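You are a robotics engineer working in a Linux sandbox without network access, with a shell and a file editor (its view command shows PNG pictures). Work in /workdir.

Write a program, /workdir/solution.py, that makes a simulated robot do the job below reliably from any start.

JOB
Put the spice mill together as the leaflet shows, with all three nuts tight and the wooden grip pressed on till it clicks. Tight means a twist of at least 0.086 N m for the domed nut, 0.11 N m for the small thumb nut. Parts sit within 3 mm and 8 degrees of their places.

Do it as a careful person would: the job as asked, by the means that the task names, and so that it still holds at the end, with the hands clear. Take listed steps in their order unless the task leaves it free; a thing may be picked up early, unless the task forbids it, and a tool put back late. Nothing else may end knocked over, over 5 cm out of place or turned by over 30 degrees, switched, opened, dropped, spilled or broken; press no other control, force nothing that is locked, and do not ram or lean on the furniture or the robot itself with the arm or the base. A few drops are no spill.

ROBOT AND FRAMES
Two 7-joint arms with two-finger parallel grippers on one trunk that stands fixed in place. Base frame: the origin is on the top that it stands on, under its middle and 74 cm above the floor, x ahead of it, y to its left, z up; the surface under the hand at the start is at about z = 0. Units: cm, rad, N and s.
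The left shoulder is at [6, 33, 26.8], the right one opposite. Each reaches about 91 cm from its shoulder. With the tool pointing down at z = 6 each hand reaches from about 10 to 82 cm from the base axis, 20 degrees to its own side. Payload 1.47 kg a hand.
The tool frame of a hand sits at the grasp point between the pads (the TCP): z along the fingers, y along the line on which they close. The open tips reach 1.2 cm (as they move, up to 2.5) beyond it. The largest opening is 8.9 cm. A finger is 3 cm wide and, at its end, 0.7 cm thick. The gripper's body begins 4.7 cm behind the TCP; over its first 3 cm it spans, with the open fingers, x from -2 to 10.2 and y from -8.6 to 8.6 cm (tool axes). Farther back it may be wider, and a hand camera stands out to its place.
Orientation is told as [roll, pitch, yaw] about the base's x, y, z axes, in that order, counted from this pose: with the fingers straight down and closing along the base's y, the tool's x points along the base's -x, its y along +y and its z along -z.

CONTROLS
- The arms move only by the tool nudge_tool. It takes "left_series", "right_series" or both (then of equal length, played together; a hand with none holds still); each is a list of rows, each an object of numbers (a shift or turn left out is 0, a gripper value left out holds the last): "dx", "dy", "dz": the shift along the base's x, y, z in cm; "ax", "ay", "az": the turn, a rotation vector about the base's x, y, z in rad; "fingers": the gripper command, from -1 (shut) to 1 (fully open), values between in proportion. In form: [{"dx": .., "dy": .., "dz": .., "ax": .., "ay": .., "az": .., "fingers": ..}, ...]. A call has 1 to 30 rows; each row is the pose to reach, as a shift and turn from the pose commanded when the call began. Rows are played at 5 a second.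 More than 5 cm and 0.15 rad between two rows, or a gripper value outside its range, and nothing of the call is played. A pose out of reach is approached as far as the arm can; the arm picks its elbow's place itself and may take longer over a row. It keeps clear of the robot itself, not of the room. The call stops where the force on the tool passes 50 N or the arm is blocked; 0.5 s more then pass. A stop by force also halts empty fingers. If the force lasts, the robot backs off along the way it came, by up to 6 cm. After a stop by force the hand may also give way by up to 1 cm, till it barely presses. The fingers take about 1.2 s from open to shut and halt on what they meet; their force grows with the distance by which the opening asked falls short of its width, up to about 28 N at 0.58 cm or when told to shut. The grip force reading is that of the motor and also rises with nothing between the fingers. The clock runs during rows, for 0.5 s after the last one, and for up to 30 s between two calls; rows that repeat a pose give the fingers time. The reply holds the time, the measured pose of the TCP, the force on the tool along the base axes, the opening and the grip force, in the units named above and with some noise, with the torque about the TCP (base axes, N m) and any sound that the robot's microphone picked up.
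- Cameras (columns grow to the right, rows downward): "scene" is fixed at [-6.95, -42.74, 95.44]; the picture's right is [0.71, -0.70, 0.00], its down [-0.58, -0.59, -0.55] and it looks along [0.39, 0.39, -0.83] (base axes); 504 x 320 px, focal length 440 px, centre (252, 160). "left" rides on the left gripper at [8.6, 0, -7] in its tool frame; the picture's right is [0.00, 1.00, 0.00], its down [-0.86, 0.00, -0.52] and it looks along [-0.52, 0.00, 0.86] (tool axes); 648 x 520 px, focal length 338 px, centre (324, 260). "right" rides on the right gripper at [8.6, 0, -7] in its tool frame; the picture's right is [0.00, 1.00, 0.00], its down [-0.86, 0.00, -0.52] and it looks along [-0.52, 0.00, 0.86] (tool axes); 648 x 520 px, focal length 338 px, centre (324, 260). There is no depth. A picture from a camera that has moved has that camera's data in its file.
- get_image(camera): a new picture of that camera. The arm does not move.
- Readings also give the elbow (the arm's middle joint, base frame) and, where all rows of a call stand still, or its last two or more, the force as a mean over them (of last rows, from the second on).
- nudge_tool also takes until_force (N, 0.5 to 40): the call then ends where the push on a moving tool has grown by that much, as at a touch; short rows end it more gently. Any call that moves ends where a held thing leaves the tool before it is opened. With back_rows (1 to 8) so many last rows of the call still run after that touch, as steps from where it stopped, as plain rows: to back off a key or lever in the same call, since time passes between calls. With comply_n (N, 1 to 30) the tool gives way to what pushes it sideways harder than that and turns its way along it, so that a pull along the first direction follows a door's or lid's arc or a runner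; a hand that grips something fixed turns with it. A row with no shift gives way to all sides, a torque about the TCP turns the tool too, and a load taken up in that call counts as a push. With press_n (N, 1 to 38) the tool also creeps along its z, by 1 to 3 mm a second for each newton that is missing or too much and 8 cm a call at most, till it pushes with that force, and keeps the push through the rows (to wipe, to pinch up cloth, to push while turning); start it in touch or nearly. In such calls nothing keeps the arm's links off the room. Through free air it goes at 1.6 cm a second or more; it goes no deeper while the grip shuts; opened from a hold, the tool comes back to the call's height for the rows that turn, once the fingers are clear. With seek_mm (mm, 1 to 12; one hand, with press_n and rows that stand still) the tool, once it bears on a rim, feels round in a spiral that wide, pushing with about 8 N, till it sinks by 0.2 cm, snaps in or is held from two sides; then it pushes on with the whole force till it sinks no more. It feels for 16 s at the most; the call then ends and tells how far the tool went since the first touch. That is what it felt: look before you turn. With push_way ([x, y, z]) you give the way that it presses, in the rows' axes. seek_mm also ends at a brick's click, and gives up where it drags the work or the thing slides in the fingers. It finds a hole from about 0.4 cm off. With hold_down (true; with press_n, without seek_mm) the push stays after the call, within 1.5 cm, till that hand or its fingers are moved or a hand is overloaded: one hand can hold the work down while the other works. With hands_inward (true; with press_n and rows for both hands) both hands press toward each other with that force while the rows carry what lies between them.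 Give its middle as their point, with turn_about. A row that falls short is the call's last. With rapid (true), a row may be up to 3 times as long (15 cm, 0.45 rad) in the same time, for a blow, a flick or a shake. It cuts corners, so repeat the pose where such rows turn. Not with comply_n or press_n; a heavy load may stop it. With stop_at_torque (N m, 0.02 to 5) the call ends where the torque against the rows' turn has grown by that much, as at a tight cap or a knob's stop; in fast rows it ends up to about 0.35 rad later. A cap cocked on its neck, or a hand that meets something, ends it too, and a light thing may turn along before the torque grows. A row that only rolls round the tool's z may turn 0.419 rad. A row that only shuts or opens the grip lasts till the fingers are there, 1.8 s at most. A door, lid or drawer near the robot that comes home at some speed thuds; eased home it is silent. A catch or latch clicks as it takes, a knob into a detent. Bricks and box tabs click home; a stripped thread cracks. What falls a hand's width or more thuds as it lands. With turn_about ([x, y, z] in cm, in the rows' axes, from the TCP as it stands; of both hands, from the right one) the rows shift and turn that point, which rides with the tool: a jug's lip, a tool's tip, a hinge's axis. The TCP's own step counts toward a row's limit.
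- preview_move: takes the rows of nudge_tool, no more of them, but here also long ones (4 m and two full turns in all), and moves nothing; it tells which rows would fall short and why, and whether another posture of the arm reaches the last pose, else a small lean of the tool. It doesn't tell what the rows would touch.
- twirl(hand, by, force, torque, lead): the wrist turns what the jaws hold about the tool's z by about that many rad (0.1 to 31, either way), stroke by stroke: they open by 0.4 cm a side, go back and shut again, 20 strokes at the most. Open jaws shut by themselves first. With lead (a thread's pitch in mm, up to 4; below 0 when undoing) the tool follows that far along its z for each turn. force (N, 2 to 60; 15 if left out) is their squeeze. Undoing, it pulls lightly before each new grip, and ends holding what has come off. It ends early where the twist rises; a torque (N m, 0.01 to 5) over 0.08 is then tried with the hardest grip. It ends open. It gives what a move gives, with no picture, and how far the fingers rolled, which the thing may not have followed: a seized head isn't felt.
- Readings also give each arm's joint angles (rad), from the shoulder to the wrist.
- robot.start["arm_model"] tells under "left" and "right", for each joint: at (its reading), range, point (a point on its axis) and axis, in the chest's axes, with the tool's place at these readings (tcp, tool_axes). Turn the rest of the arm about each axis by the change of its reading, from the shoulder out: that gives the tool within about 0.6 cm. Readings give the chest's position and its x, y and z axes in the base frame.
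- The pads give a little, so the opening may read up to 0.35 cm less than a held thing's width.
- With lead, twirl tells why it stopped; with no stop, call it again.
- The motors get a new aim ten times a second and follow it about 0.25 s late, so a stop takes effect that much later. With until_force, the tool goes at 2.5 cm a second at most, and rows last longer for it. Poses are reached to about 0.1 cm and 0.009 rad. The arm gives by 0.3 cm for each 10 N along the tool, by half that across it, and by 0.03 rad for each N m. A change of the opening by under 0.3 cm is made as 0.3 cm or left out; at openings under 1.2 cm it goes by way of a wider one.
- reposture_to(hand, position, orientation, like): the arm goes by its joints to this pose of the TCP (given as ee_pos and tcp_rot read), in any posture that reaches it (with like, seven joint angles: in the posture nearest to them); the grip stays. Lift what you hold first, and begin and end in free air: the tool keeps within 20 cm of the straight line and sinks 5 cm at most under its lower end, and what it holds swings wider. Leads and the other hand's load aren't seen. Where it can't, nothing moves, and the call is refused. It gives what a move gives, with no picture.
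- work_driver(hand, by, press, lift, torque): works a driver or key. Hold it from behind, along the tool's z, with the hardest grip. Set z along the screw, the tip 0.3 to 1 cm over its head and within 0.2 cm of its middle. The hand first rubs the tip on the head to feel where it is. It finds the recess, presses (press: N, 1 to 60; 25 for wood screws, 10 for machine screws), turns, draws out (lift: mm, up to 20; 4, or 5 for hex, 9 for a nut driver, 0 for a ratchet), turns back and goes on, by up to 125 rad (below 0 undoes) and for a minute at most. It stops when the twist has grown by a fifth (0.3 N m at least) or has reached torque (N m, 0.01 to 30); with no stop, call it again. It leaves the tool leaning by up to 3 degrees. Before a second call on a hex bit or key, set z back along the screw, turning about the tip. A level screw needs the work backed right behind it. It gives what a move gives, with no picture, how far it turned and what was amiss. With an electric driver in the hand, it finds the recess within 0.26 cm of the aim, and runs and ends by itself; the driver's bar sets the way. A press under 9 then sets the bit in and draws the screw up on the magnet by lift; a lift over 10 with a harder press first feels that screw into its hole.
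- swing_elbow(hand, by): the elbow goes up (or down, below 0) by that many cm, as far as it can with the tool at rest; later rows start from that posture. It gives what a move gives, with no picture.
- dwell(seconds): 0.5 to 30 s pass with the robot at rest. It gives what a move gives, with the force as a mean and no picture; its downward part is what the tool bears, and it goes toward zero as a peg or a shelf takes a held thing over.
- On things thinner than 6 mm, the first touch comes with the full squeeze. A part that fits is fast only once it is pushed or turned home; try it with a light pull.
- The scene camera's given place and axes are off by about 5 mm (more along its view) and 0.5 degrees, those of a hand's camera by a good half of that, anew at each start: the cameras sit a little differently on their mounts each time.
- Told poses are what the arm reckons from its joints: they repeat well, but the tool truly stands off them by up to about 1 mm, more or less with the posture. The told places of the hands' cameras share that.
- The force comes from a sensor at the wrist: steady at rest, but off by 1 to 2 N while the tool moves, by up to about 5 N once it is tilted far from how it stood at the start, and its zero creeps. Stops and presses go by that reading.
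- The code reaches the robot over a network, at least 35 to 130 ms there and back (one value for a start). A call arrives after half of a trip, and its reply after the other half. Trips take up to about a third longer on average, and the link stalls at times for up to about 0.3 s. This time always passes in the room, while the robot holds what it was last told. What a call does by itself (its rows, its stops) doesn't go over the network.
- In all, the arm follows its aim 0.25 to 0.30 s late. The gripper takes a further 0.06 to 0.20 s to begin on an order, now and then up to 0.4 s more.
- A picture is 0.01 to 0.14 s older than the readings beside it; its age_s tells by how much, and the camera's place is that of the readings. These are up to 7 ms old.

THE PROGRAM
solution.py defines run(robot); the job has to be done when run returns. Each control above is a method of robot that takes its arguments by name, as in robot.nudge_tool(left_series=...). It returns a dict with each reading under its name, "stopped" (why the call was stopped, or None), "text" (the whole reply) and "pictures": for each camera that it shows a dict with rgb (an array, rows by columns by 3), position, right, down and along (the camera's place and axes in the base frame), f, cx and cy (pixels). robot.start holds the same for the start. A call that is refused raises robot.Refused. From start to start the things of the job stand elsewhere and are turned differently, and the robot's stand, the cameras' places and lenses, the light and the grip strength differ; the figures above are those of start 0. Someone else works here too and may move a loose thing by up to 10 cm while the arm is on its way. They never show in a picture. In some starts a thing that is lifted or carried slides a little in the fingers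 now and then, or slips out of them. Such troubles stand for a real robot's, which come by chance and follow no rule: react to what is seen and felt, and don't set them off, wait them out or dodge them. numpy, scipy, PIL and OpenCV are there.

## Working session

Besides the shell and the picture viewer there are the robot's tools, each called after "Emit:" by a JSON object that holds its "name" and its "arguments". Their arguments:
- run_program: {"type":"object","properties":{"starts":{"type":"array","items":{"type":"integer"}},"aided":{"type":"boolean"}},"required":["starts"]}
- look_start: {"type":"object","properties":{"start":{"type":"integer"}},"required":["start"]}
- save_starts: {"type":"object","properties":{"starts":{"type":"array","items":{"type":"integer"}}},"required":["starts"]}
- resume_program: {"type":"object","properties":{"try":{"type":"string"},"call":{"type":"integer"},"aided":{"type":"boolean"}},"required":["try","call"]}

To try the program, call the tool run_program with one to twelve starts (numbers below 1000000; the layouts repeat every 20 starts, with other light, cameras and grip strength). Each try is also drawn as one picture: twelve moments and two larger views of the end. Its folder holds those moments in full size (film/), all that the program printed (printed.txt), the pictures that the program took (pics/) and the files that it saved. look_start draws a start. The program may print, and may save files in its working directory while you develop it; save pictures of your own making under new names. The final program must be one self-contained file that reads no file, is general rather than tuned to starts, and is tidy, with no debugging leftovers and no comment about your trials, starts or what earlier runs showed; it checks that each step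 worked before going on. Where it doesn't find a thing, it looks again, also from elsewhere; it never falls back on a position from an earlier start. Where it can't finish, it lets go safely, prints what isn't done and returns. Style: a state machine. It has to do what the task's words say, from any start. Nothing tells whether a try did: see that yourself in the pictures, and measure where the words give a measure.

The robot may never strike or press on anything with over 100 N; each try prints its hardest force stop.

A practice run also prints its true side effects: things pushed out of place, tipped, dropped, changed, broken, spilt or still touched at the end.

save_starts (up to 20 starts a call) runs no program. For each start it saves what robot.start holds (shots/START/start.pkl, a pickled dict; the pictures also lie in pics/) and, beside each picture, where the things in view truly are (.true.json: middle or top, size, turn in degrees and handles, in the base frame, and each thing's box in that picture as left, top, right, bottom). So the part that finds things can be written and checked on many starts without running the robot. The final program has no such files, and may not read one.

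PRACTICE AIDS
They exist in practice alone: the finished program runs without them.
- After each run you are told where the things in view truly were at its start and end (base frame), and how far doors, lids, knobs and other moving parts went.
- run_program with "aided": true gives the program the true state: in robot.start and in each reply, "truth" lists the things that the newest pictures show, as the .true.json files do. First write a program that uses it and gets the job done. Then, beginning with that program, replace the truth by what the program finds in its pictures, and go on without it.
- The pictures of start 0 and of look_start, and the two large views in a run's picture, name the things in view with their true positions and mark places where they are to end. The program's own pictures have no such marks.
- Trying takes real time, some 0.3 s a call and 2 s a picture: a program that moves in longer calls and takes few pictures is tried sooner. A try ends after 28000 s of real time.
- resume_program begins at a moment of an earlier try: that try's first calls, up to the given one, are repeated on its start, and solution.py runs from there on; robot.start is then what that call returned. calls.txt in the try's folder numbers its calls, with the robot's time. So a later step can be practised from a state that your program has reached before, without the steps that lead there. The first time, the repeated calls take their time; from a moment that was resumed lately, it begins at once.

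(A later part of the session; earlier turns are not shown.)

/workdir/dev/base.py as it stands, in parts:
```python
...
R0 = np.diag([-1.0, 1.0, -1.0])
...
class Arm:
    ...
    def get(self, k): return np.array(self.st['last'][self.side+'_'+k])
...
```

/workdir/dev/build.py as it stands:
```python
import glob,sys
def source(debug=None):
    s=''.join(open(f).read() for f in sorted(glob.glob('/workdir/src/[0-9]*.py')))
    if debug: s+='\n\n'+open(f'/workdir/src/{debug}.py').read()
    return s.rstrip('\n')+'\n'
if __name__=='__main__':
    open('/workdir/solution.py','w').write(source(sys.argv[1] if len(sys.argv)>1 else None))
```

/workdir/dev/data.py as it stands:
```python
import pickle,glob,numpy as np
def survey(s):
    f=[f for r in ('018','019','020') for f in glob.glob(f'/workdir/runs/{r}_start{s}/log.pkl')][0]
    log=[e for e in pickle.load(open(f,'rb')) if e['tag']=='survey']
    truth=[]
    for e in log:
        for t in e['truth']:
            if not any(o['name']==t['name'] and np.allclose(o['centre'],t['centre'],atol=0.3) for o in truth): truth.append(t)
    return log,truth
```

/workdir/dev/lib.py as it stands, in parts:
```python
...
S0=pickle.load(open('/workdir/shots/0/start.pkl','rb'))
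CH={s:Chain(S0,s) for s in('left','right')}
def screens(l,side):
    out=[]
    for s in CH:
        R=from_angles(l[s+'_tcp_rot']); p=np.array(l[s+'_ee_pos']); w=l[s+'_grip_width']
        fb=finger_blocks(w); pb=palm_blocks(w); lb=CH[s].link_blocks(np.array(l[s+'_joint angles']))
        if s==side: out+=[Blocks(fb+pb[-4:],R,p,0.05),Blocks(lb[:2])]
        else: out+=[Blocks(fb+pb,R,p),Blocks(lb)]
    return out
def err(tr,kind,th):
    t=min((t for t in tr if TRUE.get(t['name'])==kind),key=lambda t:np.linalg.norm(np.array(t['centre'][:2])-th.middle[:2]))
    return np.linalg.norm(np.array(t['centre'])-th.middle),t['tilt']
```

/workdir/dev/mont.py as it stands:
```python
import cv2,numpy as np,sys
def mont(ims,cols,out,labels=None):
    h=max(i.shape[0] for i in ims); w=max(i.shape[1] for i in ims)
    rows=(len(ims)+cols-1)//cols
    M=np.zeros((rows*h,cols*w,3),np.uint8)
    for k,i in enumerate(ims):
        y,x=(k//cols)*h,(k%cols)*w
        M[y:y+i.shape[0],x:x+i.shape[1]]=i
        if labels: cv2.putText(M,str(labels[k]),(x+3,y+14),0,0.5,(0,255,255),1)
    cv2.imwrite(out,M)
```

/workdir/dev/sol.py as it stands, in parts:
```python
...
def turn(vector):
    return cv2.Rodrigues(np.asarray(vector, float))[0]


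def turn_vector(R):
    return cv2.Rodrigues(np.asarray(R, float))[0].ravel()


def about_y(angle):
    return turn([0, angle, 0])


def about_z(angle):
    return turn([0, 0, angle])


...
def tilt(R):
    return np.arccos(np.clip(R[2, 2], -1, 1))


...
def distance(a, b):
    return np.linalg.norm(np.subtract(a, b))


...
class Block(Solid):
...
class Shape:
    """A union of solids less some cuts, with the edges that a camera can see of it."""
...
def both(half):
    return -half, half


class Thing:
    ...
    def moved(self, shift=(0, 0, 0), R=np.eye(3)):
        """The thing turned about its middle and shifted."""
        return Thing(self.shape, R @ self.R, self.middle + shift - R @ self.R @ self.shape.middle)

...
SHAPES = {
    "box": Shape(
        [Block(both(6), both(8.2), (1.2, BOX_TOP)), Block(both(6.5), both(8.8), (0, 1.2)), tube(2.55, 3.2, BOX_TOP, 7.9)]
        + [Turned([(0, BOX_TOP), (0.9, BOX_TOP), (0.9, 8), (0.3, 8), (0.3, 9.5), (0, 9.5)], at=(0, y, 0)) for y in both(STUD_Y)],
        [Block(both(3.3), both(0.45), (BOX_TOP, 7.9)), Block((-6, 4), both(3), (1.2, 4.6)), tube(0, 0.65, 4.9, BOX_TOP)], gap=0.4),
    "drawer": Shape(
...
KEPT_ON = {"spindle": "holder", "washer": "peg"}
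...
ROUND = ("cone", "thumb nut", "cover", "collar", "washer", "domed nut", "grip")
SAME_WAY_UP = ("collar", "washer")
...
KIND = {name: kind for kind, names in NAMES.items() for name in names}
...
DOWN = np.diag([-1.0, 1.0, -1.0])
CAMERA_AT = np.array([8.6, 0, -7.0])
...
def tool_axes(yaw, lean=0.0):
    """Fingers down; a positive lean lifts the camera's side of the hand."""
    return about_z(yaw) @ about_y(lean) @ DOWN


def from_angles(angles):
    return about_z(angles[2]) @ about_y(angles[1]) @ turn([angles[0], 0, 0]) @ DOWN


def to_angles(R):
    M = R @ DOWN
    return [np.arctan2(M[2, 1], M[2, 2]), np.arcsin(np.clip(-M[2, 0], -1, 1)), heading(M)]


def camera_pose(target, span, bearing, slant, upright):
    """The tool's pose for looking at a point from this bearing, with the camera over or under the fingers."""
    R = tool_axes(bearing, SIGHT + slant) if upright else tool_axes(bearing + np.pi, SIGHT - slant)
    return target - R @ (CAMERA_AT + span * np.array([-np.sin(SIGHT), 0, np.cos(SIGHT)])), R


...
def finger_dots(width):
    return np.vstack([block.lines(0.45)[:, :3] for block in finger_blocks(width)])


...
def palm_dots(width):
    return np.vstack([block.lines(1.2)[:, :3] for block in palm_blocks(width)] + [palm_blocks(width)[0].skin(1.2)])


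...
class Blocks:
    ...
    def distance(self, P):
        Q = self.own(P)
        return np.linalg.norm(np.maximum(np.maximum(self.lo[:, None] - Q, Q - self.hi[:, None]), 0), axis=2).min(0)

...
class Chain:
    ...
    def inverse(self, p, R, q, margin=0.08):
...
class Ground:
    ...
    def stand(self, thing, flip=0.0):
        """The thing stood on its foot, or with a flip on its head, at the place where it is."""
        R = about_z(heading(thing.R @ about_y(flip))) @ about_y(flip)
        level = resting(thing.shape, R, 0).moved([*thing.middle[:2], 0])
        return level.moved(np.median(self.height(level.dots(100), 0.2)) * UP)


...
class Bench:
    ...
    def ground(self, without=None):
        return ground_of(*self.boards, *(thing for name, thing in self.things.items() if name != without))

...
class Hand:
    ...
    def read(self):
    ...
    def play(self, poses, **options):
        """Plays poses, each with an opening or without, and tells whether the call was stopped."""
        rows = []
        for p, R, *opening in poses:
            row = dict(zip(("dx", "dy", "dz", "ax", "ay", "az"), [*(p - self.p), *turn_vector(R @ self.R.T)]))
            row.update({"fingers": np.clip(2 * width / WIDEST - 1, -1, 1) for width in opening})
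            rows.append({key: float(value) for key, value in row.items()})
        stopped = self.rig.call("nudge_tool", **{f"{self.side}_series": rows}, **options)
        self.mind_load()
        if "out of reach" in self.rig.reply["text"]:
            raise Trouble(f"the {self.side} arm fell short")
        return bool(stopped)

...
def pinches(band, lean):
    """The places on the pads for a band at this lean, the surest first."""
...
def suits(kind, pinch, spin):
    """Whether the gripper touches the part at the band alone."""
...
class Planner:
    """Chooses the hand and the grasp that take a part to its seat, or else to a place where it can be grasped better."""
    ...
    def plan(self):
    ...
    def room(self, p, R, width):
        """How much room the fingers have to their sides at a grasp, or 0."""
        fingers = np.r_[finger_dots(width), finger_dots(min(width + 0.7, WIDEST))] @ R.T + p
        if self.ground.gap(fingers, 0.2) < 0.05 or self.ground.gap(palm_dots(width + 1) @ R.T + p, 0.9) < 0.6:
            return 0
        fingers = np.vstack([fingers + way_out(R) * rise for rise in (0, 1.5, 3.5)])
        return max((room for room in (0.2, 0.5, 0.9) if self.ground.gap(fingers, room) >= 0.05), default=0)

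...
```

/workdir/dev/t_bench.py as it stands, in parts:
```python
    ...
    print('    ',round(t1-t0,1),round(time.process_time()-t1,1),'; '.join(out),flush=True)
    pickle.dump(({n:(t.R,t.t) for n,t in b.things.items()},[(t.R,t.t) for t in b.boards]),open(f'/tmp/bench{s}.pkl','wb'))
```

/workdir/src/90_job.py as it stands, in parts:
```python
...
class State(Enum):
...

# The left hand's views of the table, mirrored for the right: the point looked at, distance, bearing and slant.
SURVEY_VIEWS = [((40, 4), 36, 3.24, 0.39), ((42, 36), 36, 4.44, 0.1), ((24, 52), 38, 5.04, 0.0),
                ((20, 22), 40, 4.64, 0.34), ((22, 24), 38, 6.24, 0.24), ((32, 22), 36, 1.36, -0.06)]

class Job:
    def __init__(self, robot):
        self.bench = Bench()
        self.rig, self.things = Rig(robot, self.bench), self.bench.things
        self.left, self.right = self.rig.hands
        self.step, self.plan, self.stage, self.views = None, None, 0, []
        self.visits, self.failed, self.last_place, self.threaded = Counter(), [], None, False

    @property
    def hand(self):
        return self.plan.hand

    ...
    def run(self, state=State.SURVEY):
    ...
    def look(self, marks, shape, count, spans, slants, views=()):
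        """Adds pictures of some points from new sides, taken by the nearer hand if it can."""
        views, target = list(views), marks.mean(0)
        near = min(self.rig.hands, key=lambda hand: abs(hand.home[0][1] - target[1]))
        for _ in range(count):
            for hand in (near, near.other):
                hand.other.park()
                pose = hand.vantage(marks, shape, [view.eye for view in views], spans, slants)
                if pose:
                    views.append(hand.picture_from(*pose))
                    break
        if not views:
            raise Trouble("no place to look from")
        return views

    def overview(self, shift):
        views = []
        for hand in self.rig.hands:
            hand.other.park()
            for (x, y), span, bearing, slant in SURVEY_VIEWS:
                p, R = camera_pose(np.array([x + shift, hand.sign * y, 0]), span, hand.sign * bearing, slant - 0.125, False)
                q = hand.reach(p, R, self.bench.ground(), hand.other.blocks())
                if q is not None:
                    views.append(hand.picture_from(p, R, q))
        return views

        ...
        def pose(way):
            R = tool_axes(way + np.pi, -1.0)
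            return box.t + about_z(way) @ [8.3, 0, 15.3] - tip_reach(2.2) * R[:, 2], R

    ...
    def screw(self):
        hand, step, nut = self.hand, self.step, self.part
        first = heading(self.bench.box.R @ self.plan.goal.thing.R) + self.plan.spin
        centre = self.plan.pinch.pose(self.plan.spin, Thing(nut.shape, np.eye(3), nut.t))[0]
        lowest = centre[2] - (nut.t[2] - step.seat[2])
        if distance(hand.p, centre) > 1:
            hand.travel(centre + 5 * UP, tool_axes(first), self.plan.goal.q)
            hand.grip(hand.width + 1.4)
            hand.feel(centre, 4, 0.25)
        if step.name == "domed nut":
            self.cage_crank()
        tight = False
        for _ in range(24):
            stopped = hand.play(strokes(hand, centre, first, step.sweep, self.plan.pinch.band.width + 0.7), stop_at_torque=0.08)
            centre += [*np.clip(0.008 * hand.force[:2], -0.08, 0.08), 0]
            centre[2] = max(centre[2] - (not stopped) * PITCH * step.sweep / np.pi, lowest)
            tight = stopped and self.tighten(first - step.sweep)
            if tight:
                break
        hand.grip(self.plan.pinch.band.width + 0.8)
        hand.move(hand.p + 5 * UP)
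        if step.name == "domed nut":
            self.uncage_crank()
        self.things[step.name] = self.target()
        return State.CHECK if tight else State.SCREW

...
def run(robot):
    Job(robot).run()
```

```bash
cd /workdir && python - <<'E'
p='/workdir/src/90_job.py'; s=open(p).read()
i=s.index("# The left hand's views"); j=s.index("class Job:")
s=s[:i]+'''# The left hand's places, yaws and leans for an overview of the table; the right hand's are their mirror images.
OVERVIEW = [((34, 3, 26), 0.1, 0.15), ((42, 37, 26), 1.3, 0.45), ((23, 56, 28), 1.9, 0.55),
            ((20, 16, 29), 1.5, 0.2), ((25, 24, 28), 3.1, 0.3), ((31, 17, 26), 4.5, 0.6)]


'''+s[j:]
s=s.replace('''            for (x, y), span, bearing, slant in SURVEY_VIEWS:
                p, R = camera_pose(np.array([x + shift, hand.sign * y, 0]), span, hand.sign * bearing, slant - 0.125, False)
''','''            for (x, y, z), yaw, lean in OVERVIEW:
                p, R = np.array([x + shift, hand.sign * y, z + abs(shift)], float), tool_axes(hand.sign * yaw, lean)
''')
open(p,'w').write(s)
E
cat > dev/t_dry.py <<'E'
from lib import *
import lib
class Fake:
    class Refused(Exception): pass
    def __init__(s):
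        s.start=S0; s.r={k:v for k,v in S0.items() if k!='pictures'}; s.n=0; s.strokes=0; s.pics=0
    def set(s,side,p,R,q):
        s.r.update({side+'_ee_pos':p,side+'_tcp_rot':to_angles(R),side+'_joint angles':q})
    def nudge_tool(s,left_series=None,right_series=None,**o):
        side='left' if left_series else 'right'; rows=left_series or right_series; s.n+=1
        assert len(rows)<=30,len(rows)
        p0=np.array(s.r[side+'_ee_pos']); R0=from_angles(s.r[side+'_tcp_rot']); q=np.array(s.r[side+'_joint angles']); text=''; pl,Rl=p0,R0
        for row in rows:
            p=p0+[row['dx'],row['dy'],row['dz']]; R=turn([row['ax'],row['ay'],row['az']])@R0
            a=turn_vector(Rl.T@R); assert distance(p,pl)<=5 and (np.linalg.norm(a)<=0.15 or (np.hypot(*a[:2])<1e-3 and abs(a[2])<0.419)),(p-pl,a); pl,Rl=p,R
            q2=CH[side].inverse(p,R,q,0.0)
            if q2 is None: text='out of reach'; break
            q=q2; s.set(side,p,R,q)
            if 'fingers' in row:
                w=(row['fingers']+1)*4.45
                if w==0 and s.state in('GRASP','SCREW'): w=s.job.plan.pinch.band.width
                s.r[side+'_grip_width']=w
        s.r.update(text=text,stopped='torque' if 'stop_at_torque' in o else None,heard='snap'); s.r[side+'_ft_torque']=[0,0,.2]
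        return dict(s.r)
    def reposture_to(s,hand,position,orientation,like):
        s.n+=1; p=np.array(position); R=from_angles(orientation); q=CH[hand].inverse(p,R,np.array(like))
        if q is None: raise s.Refused('no posture')
        s.set(hand,p,R,q); s.r['stopped']=None; return dict(s.r)
    def get_image(s,camera):
        s.pics+=1
        R=from_angles(s.r[camera+'_tcp_rot']); p=np.array(s.r[camera+'_ee_pos'])
        return {'pictures':{camera:dict(rgb=np.zeros((520,648,3),np.uint8),position=p+R@CAMERA_AT,right=R[:,1],down=R@[-.855,0,-.518],along=R@[-.518,0,.855],f=338,cx=324,cy=260)}}
lib.support=lambda t,v:(0.7,5); lib.best_of=lambda t,v:t[0]; lib.keyed=lambda k,t,v:t; lib.adjust=lambda t,*a:t
def locate(b,name,views):
    t=b.things[name]
    if KIND[name] in SAME_WAY_UP and t.R[2,2]<0: t=t.moved(R=turn(np.pi*t.R[:,0]))
    if KIND[name] in ROUND: t=Thing(t.shape,about_z(np.arctan2(t.R[1,2],t.R[0,2]))@about_y(tilt(t.R)),t.t)
    b.things[name]=t; return True
Bench.locate=locate
def bench(job,s):
    th,bo=pickle.load(open(f'/tmp/bench{s}.pkl','rb')); b=job.bench; tr=survey_data(s)[1]
    b.boards=[Thing(SHAPES['board'],*x) for x in bo]
    for n,(R,t) in th.items(): b.things[n]=Thing(Shape([Block(both(10),both(7),(0,7.5))],gap=5) if 'nap' in n else SHAPES[KIND.get(n,n)],R,t)
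    if 'collar' not in th: b.things['collar']=Thing(SHAPES['collar'],about_z(-.7)@about_y(.49),[46.7,-53,.56])
    for n,k in KIND.items():
        t=b.things[n]; e,tt=err(tr,k,t)
        if k in KEPT_ON: b.things[n]=Thing(t.shape,np.eye(3),b.things[KEPT_ON[k]].t); continue
        g=b.ground(n)
        if tt<3 or tt>177: b.things[n]=g.stand(t,np.pi*(tt>90))
        else:
            if k in ROUND: t=t.moved(R=about_z(np.arctan2(t.R[1,2],t.R[0,2]))@about_y(np.radians(tt))@t.R.T)
            b.things[n]=t
for s in map(int,sys.argv[1:]):
    r=Fake(); job=Job(r); r.job=job; bench(job,s); out=[]; T=Counter()
    for st in State:
        def wrapd(f,name):
            def g():
                r.state=name; t0=time.process_time()
                try: n=f()
                finally: T[name]+=time.process_time()-t0
                if name=='CHOOSE':
                    p=job.plan; R=p.pinch.pose(p.spin,job.part)[1]
                    out.append(f"{job.step.name[:5]}:{p.hand.side[0]}{'' if p.to_seat else '>DOWN'} {p.cost:.1f} l{p.pinch.lean:.1f}"+(f" o{p.opening-p.pinch.band.width:.1f}" if p.opening-p.pinch.band.width<1 else '')+(f" d{p.goal.drop:.1f}" if p.goal.drop else ''))
                if name=='CARRY' and job.hand.other.parked: out.append('NOHELPER')
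                return n
            return g
        if st is not State.FINISH: setattr(job,st.name.lower(),wrapd(getattr(job,st.name.lower()),st.name))
    print('---',s); job.run(State.SQUARE_BOX); print('; '.join(out)); print(r.n,r.pics,{k:round(v) for k,v in T.items() if v>1},flush=True)
E
export OMP_NUM_THREADS=1 OPENBLAS_NUM_THREADS=1; timeout 550 python dev/t_dry.py 0 2>&1 | tail -30
```

```text
--- 0
Not done: cone, ring, hopper, left thumb nut, right thumb nut, cover, collar, crank, washer, domed nut, grip.
drawe:r 0.3 l0.0; spind:r 0.0 l0.0; cone:r>DOWN 0.3 l0.0; cone:r>DOWN 0.9 l0.0; cone:r>DOWN 0.9 l0.0; cone:r>DOWN 0.9 l0.0; cone:r>DOWN 0.9 l0.0; cone:r>DOWN 0.9 l0.0; cone:r>DOWN 0.9 l0.0; cone:r>DOWN 0.9 l0.0; cone:r>DOWN 0.9 l0.0; cone:r>DOWN 0.9 l0.0; cone:r>DOWN 0.9 l0.0; cone:l>DOWN 1.2 l0.0; cone:r>DOWN 1.9 l0.0; cone:r>DOWN 1.9 l0.0
323 60 {'FIND': 4, 'CHOOSE': 12, 'GRASP': 1}
```

```bash
cd /workdir && cat > dev/t_cone.py <<'E'
import sys; sys.argv=sys.argv[:1]
exec(open('dev/t_dry.py').read())
r=Fake(); job=Job(r); bench(job,0); b=job.bench
b.things['spindle']=Thing(SHAPES['spindle'],b.box.R,b.box.at([0,0,4.9])); step=STEPS[2]
pl=Planner(job.rig,step,[]); band=BANDS['cone'][0]
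for lean in np.arange(-3,4)*np.pi/12:
    for pi in pinches(band,lean):
        p,R=pi.pose(0,pl.part); room=pl.room(p,R,3.1)
        p,R=pi.pose(0,Thing(SHAPES['cone'],b.box.R,b.box.at(step.seat)))
        if min(pl.ground.gap(finger_dots(3.1)@R.T+p-7.2*UP+30*UP,.2)+9,(finger_dots(3.1)@R.T+p)[:,2].min()-7.2)>0: print(round(lean,2),pi.aside,pi.depth,round(pi.cost,2),room,suits('cone',pi,0),round(pl.ground.gap(finger_dots(3.7)@R.T+p,.2),2),round(pl.ground.gap(palm_dots(3.7)@R.T+p,.5),2))
E
python dev/t_cone.py
```

```text
-0.52 1 0.1 1.04 0 True -0.6 -2.78
-0.26 1 0.25 0.66 0 True -0.63 -4.06
-0.26 0.5 0.1 0.79 0 True -0.61 -4.05
-0.26 1 0.1 0.92 0 True -0.48 -3.92
0.0 0 0.4 0.08 0 True -0.66 -4.36
0.0 -0.5 0.4 0.21 0 True -0.66 -4.36
0.0 0.5 0.4 0.21 0 True -0.66 -4.36
0.0 0 0.25 0.28 0.9 True -0.51 -4.21
0.0 -1 0.4 0.33 0 True -0.66 -4.36
0.0 1 0.4 0.33 0 True -0.66 -4.36
0.0 -0.5 0.25 0.41 0.9 True -0.51 -4.21
0.0 0.5 0.25 0.41 0.5 True -0.51 -4.21
0.0 -1 0.25 0.53 0 True -0.51 -4.21
0.0 1 0.25 0.53 0.5 True -0.51 -4.21
0.0 0 0.1 0.55 0.9 True -0.36 -4.06
0.0 -0.5 0.1 0.67 0.9 True -0.36 -4.06
0.0 0.5 0.1 0.67 0.5 True -0.36 -4.06
0.0 -1 0.1 0.8 0.9 True -0.36 -4.06
0.0 1 0.1 0.8 0.5 True -0.36 -4.06
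0.0 0 -0.05 0.81 0.9 True -0.21 -3.91
0.0 -0.5 -0.05 0.93 0.9 True -0.21 -3.91
0.0 0.5 -0.05 0.93 0.5 True -0.21 -3.91
0.0 -1 -0.05 1.06 0.9 True -0.21 -3.91
0.0 1 -0.05 1.06 0.5 True -0.21 -3.91
0.26 -1 0.25 0.66 0 True -0.63 -4.06
0.26 -0.5 0.1 0.79 0 True -0.61 -3.94
0.26 -1 0.1 0.92 0.9 True -0.48 -3.92
0.52 -1 0.1 1.04 0.5 True -0.6 -2.78
```

```bash
cd /workdir && ls -la . src dev && wc -l src/*.py && cat dev/build.py dev/lib.py
```

```text
.:
total 7348
drwxr-xr-x  9 agent agent    4096 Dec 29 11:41 .
drwxr-xr-x 22 root  root     4096 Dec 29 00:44 ..
drwx------  3 agent agent    4096 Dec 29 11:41 .config
drwxr-xr-x  2 agent agent    4096 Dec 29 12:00 dev
-rw-r--r--  1 agent agent  866421 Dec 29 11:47 m1.png
-rw-r--r--  1 agent agent 3121993 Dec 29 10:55 m2.png
-rw-r--r--  1 agent agent 3475780 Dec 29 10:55 m3.png
drwxr-xr-x  2 agent agent    4096 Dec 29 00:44 pics
drwxr-xr-x 38 agent agent    4096 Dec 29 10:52 runs
drwxr-xr-x 22 agent agent    4096 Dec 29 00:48 shots
-rw-r--r--  1 agent agent    9591 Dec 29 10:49 solution.py
drwxr-xr-x  2 agent agent    4096 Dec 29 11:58 src
drwxr-xr-x  3 agent agent    4096 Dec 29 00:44 start0

dev:
total 264
drwxr-xr-x 2 agent agent  4096 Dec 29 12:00 .
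drwxr-xr-x 9 agent agent  4096 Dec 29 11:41 ..
-rw-r--r-- 1 agent agent  2077 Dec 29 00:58 ba0.py
-rw-r--r-- 1 agent agent  2287 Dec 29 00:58 ba1.py
-rw-r--r-- 1 agent agent  3419 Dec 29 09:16 base.py
-rw-r--r-- 1 agent agent   336 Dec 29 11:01 build.py
-rw-r--r-- 1 agent agent  1338 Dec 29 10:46 cover.py
-rw-r--r-- 1 agent agent  1874 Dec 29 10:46 cover2.py
-rw-r--r-- 1 agent agent   423 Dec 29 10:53 data.py
-rw-r--r-- 1 agent agent  2152 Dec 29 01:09 dims.py
-rw-r--r-- 1 agent agent  4920 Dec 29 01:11 exp.py
-rw-r--r-- 1 agent agent  2399 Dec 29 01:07 kin.py
-rw-r--r-- 1 agent agent  1442 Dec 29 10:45 layouts.py
-rw-r--r-- 1 agent agent  2212 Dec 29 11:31 lib.py
-rw-r--r-- 1 agent agent   418 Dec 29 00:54 mont.py
-rw-r--r-- 1 agent agent  2470 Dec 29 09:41 run_a.py
-rw-r--r-- 1 agent agent  2089 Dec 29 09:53 run_b.py
-rw-r--r-- 1 agent agent  1473 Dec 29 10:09 run_c.py
-rw-r--r-- 1 agent agent   970 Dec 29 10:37 run_d.py
-rw-r--r-- 1 agent agent  1423 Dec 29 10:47 run_e.py
-rw-r--r-- 1 agent agent  1331 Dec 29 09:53 run_lib.py
-rw-r--r-- 1 agent agent   215 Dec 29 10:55 see.py
-rw-r--r-- 1 agent agent  8848 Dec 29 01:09 shape.py
-rw-r--r-- 1 agent agent 93708 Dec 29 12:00 sol.py
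-rw-r--r-- 1 agent agent  1334 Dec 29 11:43 t_bench.py
-rw-r--r-- 1 agent agent  1356 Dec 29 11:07 t_body.py
-rw-r--r-- 1 agent agent   277 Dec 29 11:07 t_body2.py
-rw-r--r-- 1 agent agent   729 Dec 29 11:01 t_cal.py
-rw-r--r-- 1 agent agent  1834 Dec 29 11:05 t_col.py
-rw-r--r-- 1 agent agent   747 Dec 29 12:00 t_cone.py
-rw-r--r-- 1 agent agent  1628 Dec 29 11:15 t_dims.py
-rw-r--r-- 1 agent agent  4267 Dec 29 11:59 t_dry.py
-rw-r--r-- 1 agent agent  1300 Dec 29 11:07 t_find.py
-rw-r--r-- 1 agent agent  1549 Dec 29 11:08 t_find2.py
-rw-r--r-- 1 agent agent   685 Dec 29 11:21 t_label.py
-rw-r--r-- 1 agent agent   574 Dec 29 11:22 t_lay.py
-rw-r--r-- 1 agent agent   746 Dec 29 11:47 t_miss.py
-rw-r--r-- 1 agent agent   838 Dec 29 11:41 t_prof.py
-rw-r--r-- 1 agent agent  1367 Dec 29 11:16 t_rail.py
-rw-r--r-- 1 agent agent  1075 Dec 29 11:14 t_stat.py

src:
total 120
drwxr-xr-x 2 agent agent  4096 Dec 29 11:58 .
drwxr-xr-x 9 agent agent  4096 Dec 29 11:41 ..
-rw-r--r-- 1 agent agent  9749 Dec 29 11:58 10_shapes.py
-rw-r--r-- 1 agent agent  4545 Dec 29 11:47 20_parts.py
-rw-r--r-- 1 agent agent  7736 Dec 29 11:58 30_vision.py
-rw-r--r-- 1 agent agent  6476 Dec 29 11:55 40_body.py
-rw-r--r-- 1 agent agent  8802 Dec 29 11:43 50_search.py
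-rw-r--r-- 1 agent agent 11154 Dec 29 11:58 60_bench.py
-rw-r--r-- 1 agent agent  9813 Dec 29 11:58 70_hands.py
-rw-r--r-- 1 agent agent 12598 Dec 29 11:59 80_plans.py
-rw-r--r-- 1 agent agent 22835 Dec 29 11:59 90_job.py
  266 src/10_shapes.py
   70 src/20_parts.py
  153 src/30_vision.py
  154 src/40_body.py
  171 src/50_search.py
  210 src/60_bench.py
  210 src/70_hands.py
  263 src/80_plans.py
  493 src/90_job.py
 1990 total
import glob,sys
def source(debug=None):
    s=''.join(open(f).read() for f in sorted(glob.glob('/workdir/src/[0-9]*.py')))
    if debug: s+='\n\n'+open(f'/workdir/src/{debug}.py').read()
    return s.rstrip('\n')+'\n'
if __name__=='__main__':
    open('/workdir/solution.py','w').write(source(sys.argv[1] if len(sys.argv)>1 else None))
import sys,time,pickle,json,glob; sys.path.insert(0,'/workdir/dev')
import build
exec(compile(build.source(),'/workdir/dev/sol.py','exec')); open('/workdir/dev/sol.py','w').write(build.source())
from data import survey as survey_data
from mont import mont
np.set_printoptions(precision=2,suppress=True,linewidth=200)
cv2.setNumThreads(1)
TRUE={'spice mill box':'box','spice drawer':'drawer','mill spindle':'spindle','cone burr':'cone','ring burr':'ring','red hopper':'hopper','hopper cover':'cover','spacer collar':'collar','iron crank':'crank','crank washer':'washer','small thumb nut':'thumb nut','domed nut':'domed nut','wooden crank grip':'grip','spice mill leaflet':'leaflet','burr board':'board','crank board':'board'}
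def overlay(view,things,size=360,margin=1.25,dots=True,focus=None):
    if not isinstance(things,list): things=[things]
    uv=view.project(focus if isinstance(focus,np.ndarray) else (focus or things[0]).skin)
    c=(uv.min(0)+uv.max(0))/2; s=size/((uv.max(0)-uv.min(0)).max()*margin)
    M=np.array([[-s,0,size/2+s*c[0]],[0,-s,size/2+s*c[1]]])
    im=cv2.warpAffine(view.rgb,M,(size,size),flags=cv2.INTER_CUBIC)[:,:,::-1].copy()
    if dots:
        for th in things:
            P,uv,n,l,co=outline(th,view)
            for p,e in zip(uv@M[:,:2].T+M[:,2],co):
                cv2.circle(im,tuple(np.round(p*16).astype(int)),14,(0,255,0) if e else (255,0,255),-1,cv2.LINE_AA,4)
    return im
def loadpic(f):
    p=json.load(open(f[:-4]+'.json')); p['rgb']=cv2.imread(f)[:,:,::-1].copy(); return p
S0=pickle.load(open('/workdir/shots/0/start.pkl','rb'))
CH={s:Chain(S0,s) for s in('left','right')}
def screens(l,side):
    out=[]
    for s in CH:
        R=from_angles(l[s+'_tcp_rot']); p=np.array(l[s+'_ee_pos']); w=l[s+'_grip_width']
        fb=finger_blocks(w); pb=palm_blocks(w); lb=CH[s].link_blocks(np.array(l[s+'_joint angles']))
        if s==side: out+=[Blocks(fb+pb[-4:],R,p,0.05),Blocks(lb[:2])]
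        else: out+=[Blocks(fb+pb,R,p),Blocks(lb)]
    return out
def err(tr,kind,th):
    t=min((t for t in tr if TRUE.get(t['name'])==kind),key=lambda t:np.linalg.norm(np.array(t['centre'][:2])-th.middle[:2]))
    return np.linalg.norm(np.array(t['centre'])-th.middle),t['tilt']
```

```bash
cd /workdir && cat src/80_plans.py
```

```text
# ---------------------------------------------------------------- the leaflet's steps, and how to hold the parts for them

@dataclass(frozen=True)
class Step:
    name: str
    seat: tuple  # the part's place on its base
    guide: str  # what it is lined up with
    stages: tuple  # the heights over its seat at which it is lined up
    yaws: tuple = ()  # how it may be turned on its base; for a nut, how the hand may be turned
    drop: float = 0.0  # how far it may slide into its seat after it is let go
    lean: float = 0.55  # how far the hand may lean
    sweep: float = 0.0  # the stroke with which a nut is screwed on
    torque: float = 0.0
    base: str = "box"


QUARTER = np.pi / 2
STEPS = [
    Step("drawer", (-2.1, 0, 1.2), "box", (0,), yaws=(0,), lean=0.3),
    Step("spindle", (0, 0, 4.9), "box", (3.2,), yaws=tuple(circle(4)), lean=0.8),
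    Step("cone", (0, 0, BOX_TOP), "spindle", (11.6,), drop=1.1, lean=0.8),
    Step("ring", (0, 0, BOX_TOP), "spindle", (11.6, 2.6), yaws=tuple(circle(2)), lean=0.8),
    Step("hopper", (0, 0, 8), "spindle", (7.7, 2.1), yaws=tuple(circle(2)), lean=0),
    Step("left thumb nut", (0, STUD_Y, 8.5), "box", (1.6,), yaws=(-QUARTER, QUARTER), lean=0, sweep=2.04, torque=0.16),
    Step("right thumb nut", (0, -STUD_Y, 8.5), "box", (1.6,), yaws=(QUARTER, -QUARTER), lean=0, sweep=2.04, torque=0.16),
    Step("cover", (0, 0, 12.4), "spindle", (6.4,)),
    Step("collar", (0, 0, 15), "spindle", (3.8,), drop=0.3, lean=0.8),
    Step("crank", (0, 0, 16), "spindle", (2.8,), yaws=(-QUARTER,), drop=0.2, lean=0.8),
    Step("washer", (0, 0, 17), "spindle", (1.8,), drop=0.35),
    Step("domed nut", (0, 0, 17.3), "spindle", (1.5,), yaws=(1.3, 1.3 + QUARTER), lean=0, sweep=2.04, torque=0.14),
    Step("grip", (PIN_X, 0, 0.4), "crank", (2.6,), lean=1.1, base="crank"),
]
DRAWER_LET_GO, DRAWER_OUT = np.array([-3.6, 0, 0.13]), np.array([-10.1, 0, 0.13])
PITCH = 0.1
THREAD_STARTED = {"thumb nut": 0.88, "domed nut": 0.75}  # the height over its seat under which a nut has its thread
TIPS = (0, QUARTER, -QUARTER, np.pi)  # how a part may be put down


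@dataclass(frozen=True)
class Band:
    """A strip at which a part can be pinched, from so many sides."""
    width: float
    bottom: float
    top: float
    sides: tuple = tuple(circle(24))
    x: float = 0.0
    cost: float = 0.0


ACROSS = (0, np.pi)
BANDS = {
    "drawer": [Band(5.6, 1.0, 2.8, ACROSS, -2.4), Band(5.6, 1.0, 2.8, ACROSS, 1), Band(5.6, 1.0, 2.8, ACROSS, 3.8, 0.5)],
    "spindle": [Band(1.2, 9.2, 11.2), Band(1.2, 5.5, 7.5, cost=0.5)],
    "cone": [Band(3.1, 0, 0.8)],
    "ring": [Band(4.8, 0.8, 2)],
    "hopper": [Band(7.8, 4.25, 5)],
    "thumb nut": [Band(2.16, 1.1, 2)],
    "cover": [Band(2.36, 1.55, 2.6)],
    "collar": [Band(2.6, 0, 1)],
    "crank": [Band(2.2, 0, 1, ACROSS), Band(2.2, 0.55, 1, (QUARTER, -QUARTER), cost=0.8)]
             + [Band(1.6, 0, 0.52, ACROSS, x, 1.5) for x in (3, 4.7, 6.4)],
    "washer": [Band(2.3, 0, 0.3)],
    "domed nut": [Band(2.56, 0, 1.05)],
    "grip": [Band(2.56, 1.18, 2.6)],
}


@dataclass(frozen=True)
class Pinch:
    """The band's middle lies `aside` from the pads' middle and `depth` behind the tips."""
    band: Band
    lean: float
    aside: float
    depth: float
    cost: float

    def pose(self, spin, thing):
        R = thing.R @ tool_axes(spin, self.lean)
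        middle = thing.at([self.band.x, 0, (self.band.bottom + self.band.top) / 2])
        return middle - R @ [self.aside, 0, tip_reach(self.band.width) - self.depth], R


@lru_cache(None)
def pinches(band, lean):
    """The places on the pads for a band at this lean, the surest first."""
    length, found = band.top - band.bottom, []
    line = np.outer(np.linspace(-0.5, 0.5, 21) * length, tool_axes(0, lean)[2])
    for aside, depth in product((0, -0.5, 0.5, -1, 1), (-0.2, -0.05, 0.1, 0.25, 0.4, 0.6, 0.9, 1.3)):
        bite = length * np.mean((np.abs(aside + line[:, 0]) < 1.4) & (depth - line[:, 2] > 0.3 * abs(np.sin(lean))))
        if bite >= min(0.27, 0.7 * length):
            cost = band.cost + 1.3 * max(1 - bite / min(length, 0.9), 0) + 0.25 * abs(aside) + 0.1 * abs(depth - 0.6)
            found.append(Pinch(band, lean, aside, depth, cost))
    return sorted(found, key=lambda pinch: pinch.cost)


@lru_cache(None)
def suits(kind, pinch, spin):
    """Whether the gripper touches the part at the band alone."""
    part, width = Thing(SHAPES[kind], np.eye(3), np.zeros(3)), pinch.band.width
    p, R = pinch.pose(spin, part)
    P = part.dots(1500)
    return (Blocks(finger_blocks(width + 0.12), R, p).distance(P).min() > 0
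            and Blocks(finger_blocks(width + 1), R, p).distance(P).min() > 0.12
            and Blocks(palm_blocks(width), R, p).distance(P).min() > 0.5)


def way_out(R):
    """The most upward direction in which open fingers can leave a part."""
    return unit(UP - R[2, 1] * R[:, 1])


def strokes(hand, centre, first, sweep, opening):
    """Two strokes on a nut: open, turn back to the first yaw, shut, and turn on while following the thread."""
    poses, p, yaw = [], centre.copy(), first - sweep / 2 + wrap(heading(hand.R @ DOWN) - first + sweep / 2)
    for _ in range(2):
        poses += [(p, tool_axes(yaw - 0.004), opening), (p, tool_axes(yaw), opening)]
        poses += [(p, tool_axes(a), opening) for a in np.linspace(yaw, first, int(abs(first - yaw) / 0.41) + 2)[1:]]
        poses += [(p, tool_axes(first + 0.004), SHUT), (p, tool_axes(first), SHUT)]
        turned = np.linspace(0, sweep, int(sweep / 0.41) + 2)[1:]
        poses += [(p - UP * PITCH * a / (2 * np.pi), tool_axes(first - a), SHUT) for a in turned]
        p, yaw = poses[-1][0], first - sweep
    return poses


@dataclass
class Goal:
    cost: float
    thing: Thing  # a seat is given in its base's frame
    q: np.ndarray
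    drop: float = 0.0


@dataclass
class Plan:
    cost: float
    hand: Hand
    pinch: Pinch
    spin: float
    opening: float
    q: np.ndarray
    goal: Goal
    to_seat: bool


class Planner:
    """Chooses the hand and the grasp that take a part to its seat, or else to a place where it can be grasped better."""

    def __init__(self, rig, step, failed):
        self.rig, self.bench, self.step, self.kind, self.failed = rig, rig.bench, step, KIND[step.name], failed
        self.ground, self.part = self.bench.ground(step.name), self.bench.things[step.name]
        self.postures, self.goals = {}, {}

    def plan(self):
        upright = tilt(self.part.R) < 0.01
        if upright or not self.step.sweep:
            plan = self.search(self.seat_goal)
            if plan:
                return plan
        for tips in (TIPS[:1], TIPS[1:3], TIPS[3:]):
            plan = self.search(lambda hand, pinch, spin: self.table_goal(hand, pinch, spin, tips), False)
            if plan:
                return plan
        return None

    def posture(self, hand, p, R, sweep=0.0):
        key = hand.side, sweep, *np.round(p / 4), *np.round(R, 2).ravel()
        if key not in self.postures:
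            self.postures[key] = hand.reach(p, R, self.ground, hand.other.blocks(hand.other.home_q), sweep)
        return self.postures[key]

    def room(self, p, R, width):
        """How much room the fingers have to their sides at a grasp, or 0."""
        fingers = np.r_[finger_dots(width), finger_dots(min(width + 0.7, WIDEST))] @ R.T + p
        if self.ground.gap(fingers, 0.2) < 0.05 or self.ground.gap(palm_dots(width + 1) @ R.T + p, 0.9) < 0.6:
            return 0
        fingers = np.vstack([fingers + way_out(R) * rise for rise in (0, 1.5, 3.5)])
        return max((room for room in (0.2, 0.5, 0.9) if self.ground.gap(fingers, room) >= 0.05), default=0)

    def search(self, goal_for, to_seat=True):
        turns, best = [], None
        for band in BANDS[self.kind]:
            for spin, lean in product(band.sides, np.arange(-12, 13) * np.pi / 12):
                R = self.part.R @ tool_axes(spin, lean)
                if R[2, 2] < -0.45 and abs(R[2, 1]) < 0.7 and not (to_seat and abs(lean) > self.step.lean):
                    retried = sum(distance(p, self.part.middle) < 3 and angle_between(R, old) < 0.35 for p, old in self.failed)
                    turns.append((1.5 * (1 + R[2, 2]) + 0.8 * abs(R[2, 1]) + 0.15 * abs(lean) + retried, band, spin, lean))
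        for turn_cost, band, spin, lean in sorted(turns, key=lambda entry: entry[0]):
            for pinch in pinches(band, lean):
                cost = turn_cost + pinch.cost
                if best and cost > best.cost - 0.1:
                    break
                p, R = pinch.pose(spin, self.part)
                room = self.room(p, R, band.width)
                if not room or not suits(self.kind, pinch, 0 if self.kind in ROUND else spin):
                    continue
                for hand in self.rig.hands:
                    q = self.posture(hand, p, R)
                    goal = None if q is None else goal_for(hand, pinch, spin)
                    if goal:
                        total = cost + {0.2: 1.0, 0.5: 0.3, 0.9: 0}[room] + hand.chain.strain(q) + goal.cost
                        if not best or total < best.cost:
                            opening = min(band.width + 0.7 + 1.5 * (room - 0.2), WIDEST)
                            best = Plan(total, hand, pinch, spin, opening, q, goal, to_seat)
        return best

    def lift_needed(self, p, R, width):
        """By how much the opened gripper would cut into what stands there."""
        width = min(width + 0.6, WIDEST)
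        return max(0.04 - self.ground.gap(finger_dots(width) @ R.T + p, 0.2), 0.2 - self.ground.gap(palm_dots(width) @ R.T + p, 0.5), 0)

    def seat_goal(self, hand, pinch, spin):
        step, base, shape = self.step, self.bench.things[self.step.base], self.part.shape
        if step.sweep and pinch.aside or step.name == "domed nut" and hand.side != "left":
            return None
        seat = step.seat + DRAWER_LET_GO * (step.name == "drawer")
        ways, options = step.yaws or circle(12), []
        for rank, way in enumerate(ways):
            thing = Thing(shape, about_z(way + step.sweep / 2 - spin * (self.kind in ROUND)), seat)
            key = hand.side, pinch, way, spin * (self.kind not in ROUND)
            if key not in self.goals:
                p, R = pinch.pose(spin, thing.placed(base.R, base.t))
                drop = 0 if step.sweep else self.lift_needed(p, R, pinch.band.width)
                q = self.posture(hand, p + UP * step.stages[0] / 2, R, step.sweep) if drop <= step.drop else None
                self.goals[key] = drop, q
            drop, q = self.goals[key]
            if q is not None:
                options.append(Goal(0.5 * drop + hand.chain.strain(q) + 1.5 * rank * bool(step.sweep), thing, q, drop))
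        return min(options, key=lambda goal: goal.cost, default=None)

    @cached_property
    def spots(self):
        """Free places on the table, the nearest to the front of the box first."""
        P = np.stack(np.meshgrid(np.arange(14, 46), np.arange(-45, 46), [0.0]), -1).reshape(-1, 3)
        cost = 0.1 * np.linalg.norm(P - (self.bench.box.t - [17, 0, 0]), axis=1)
        for room, penalty in ((1, 99), (3, 2), (5, 1)):
            cost += penalty * (self.ground.height(P, round(self.part.shape.radius) + room) > 0.1)
        spots = []
        for _ in range(3):
            spots += [P[cost.argmin()]] * bool(cost.min() < 99)
            cost[np.linalg.norm(P - P[cost.argmin()], axis=1) < 7] = 99
        return spots

    def table_goal(self, hand, pinch, spin, tips):
        for (rank, spot), tip in product(enumerate(self.spots), tips):
            if np.cos(tip + pinch.lean) < 0.45:
                continue
            options = []
            for way in circle(8):
                key = hand.side, pinch, rank, tip, way, spin * (self.kind not in ROUND)
                if key not in self.goals:
                    thing = resting(self.part.shape, about_z(way) @ about_y(tip) @ about_z(-spin), 0).moved(spot)
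                    p, R = pinch.pose(spin, thing)
                    q = None if self.lift_needed(p, R, pinch.band.width) else self.posture(hand, p, R)
                    self.goals[key] = thing.t, q
                t, q = self.goals[key]
                if q is not None:
                    thing = Thing(self.part.shape, about_z(way) @ about_y(tip) @ about_z(-spin), t)
                    options.append(Goal(hand.chain.strain(q) + 0.3 * rank + 0.3 * abs(tip + pinch.lean), thing, q))
            if options:
                return min(options, key=lambda goal: goal.cost)
        return None
```

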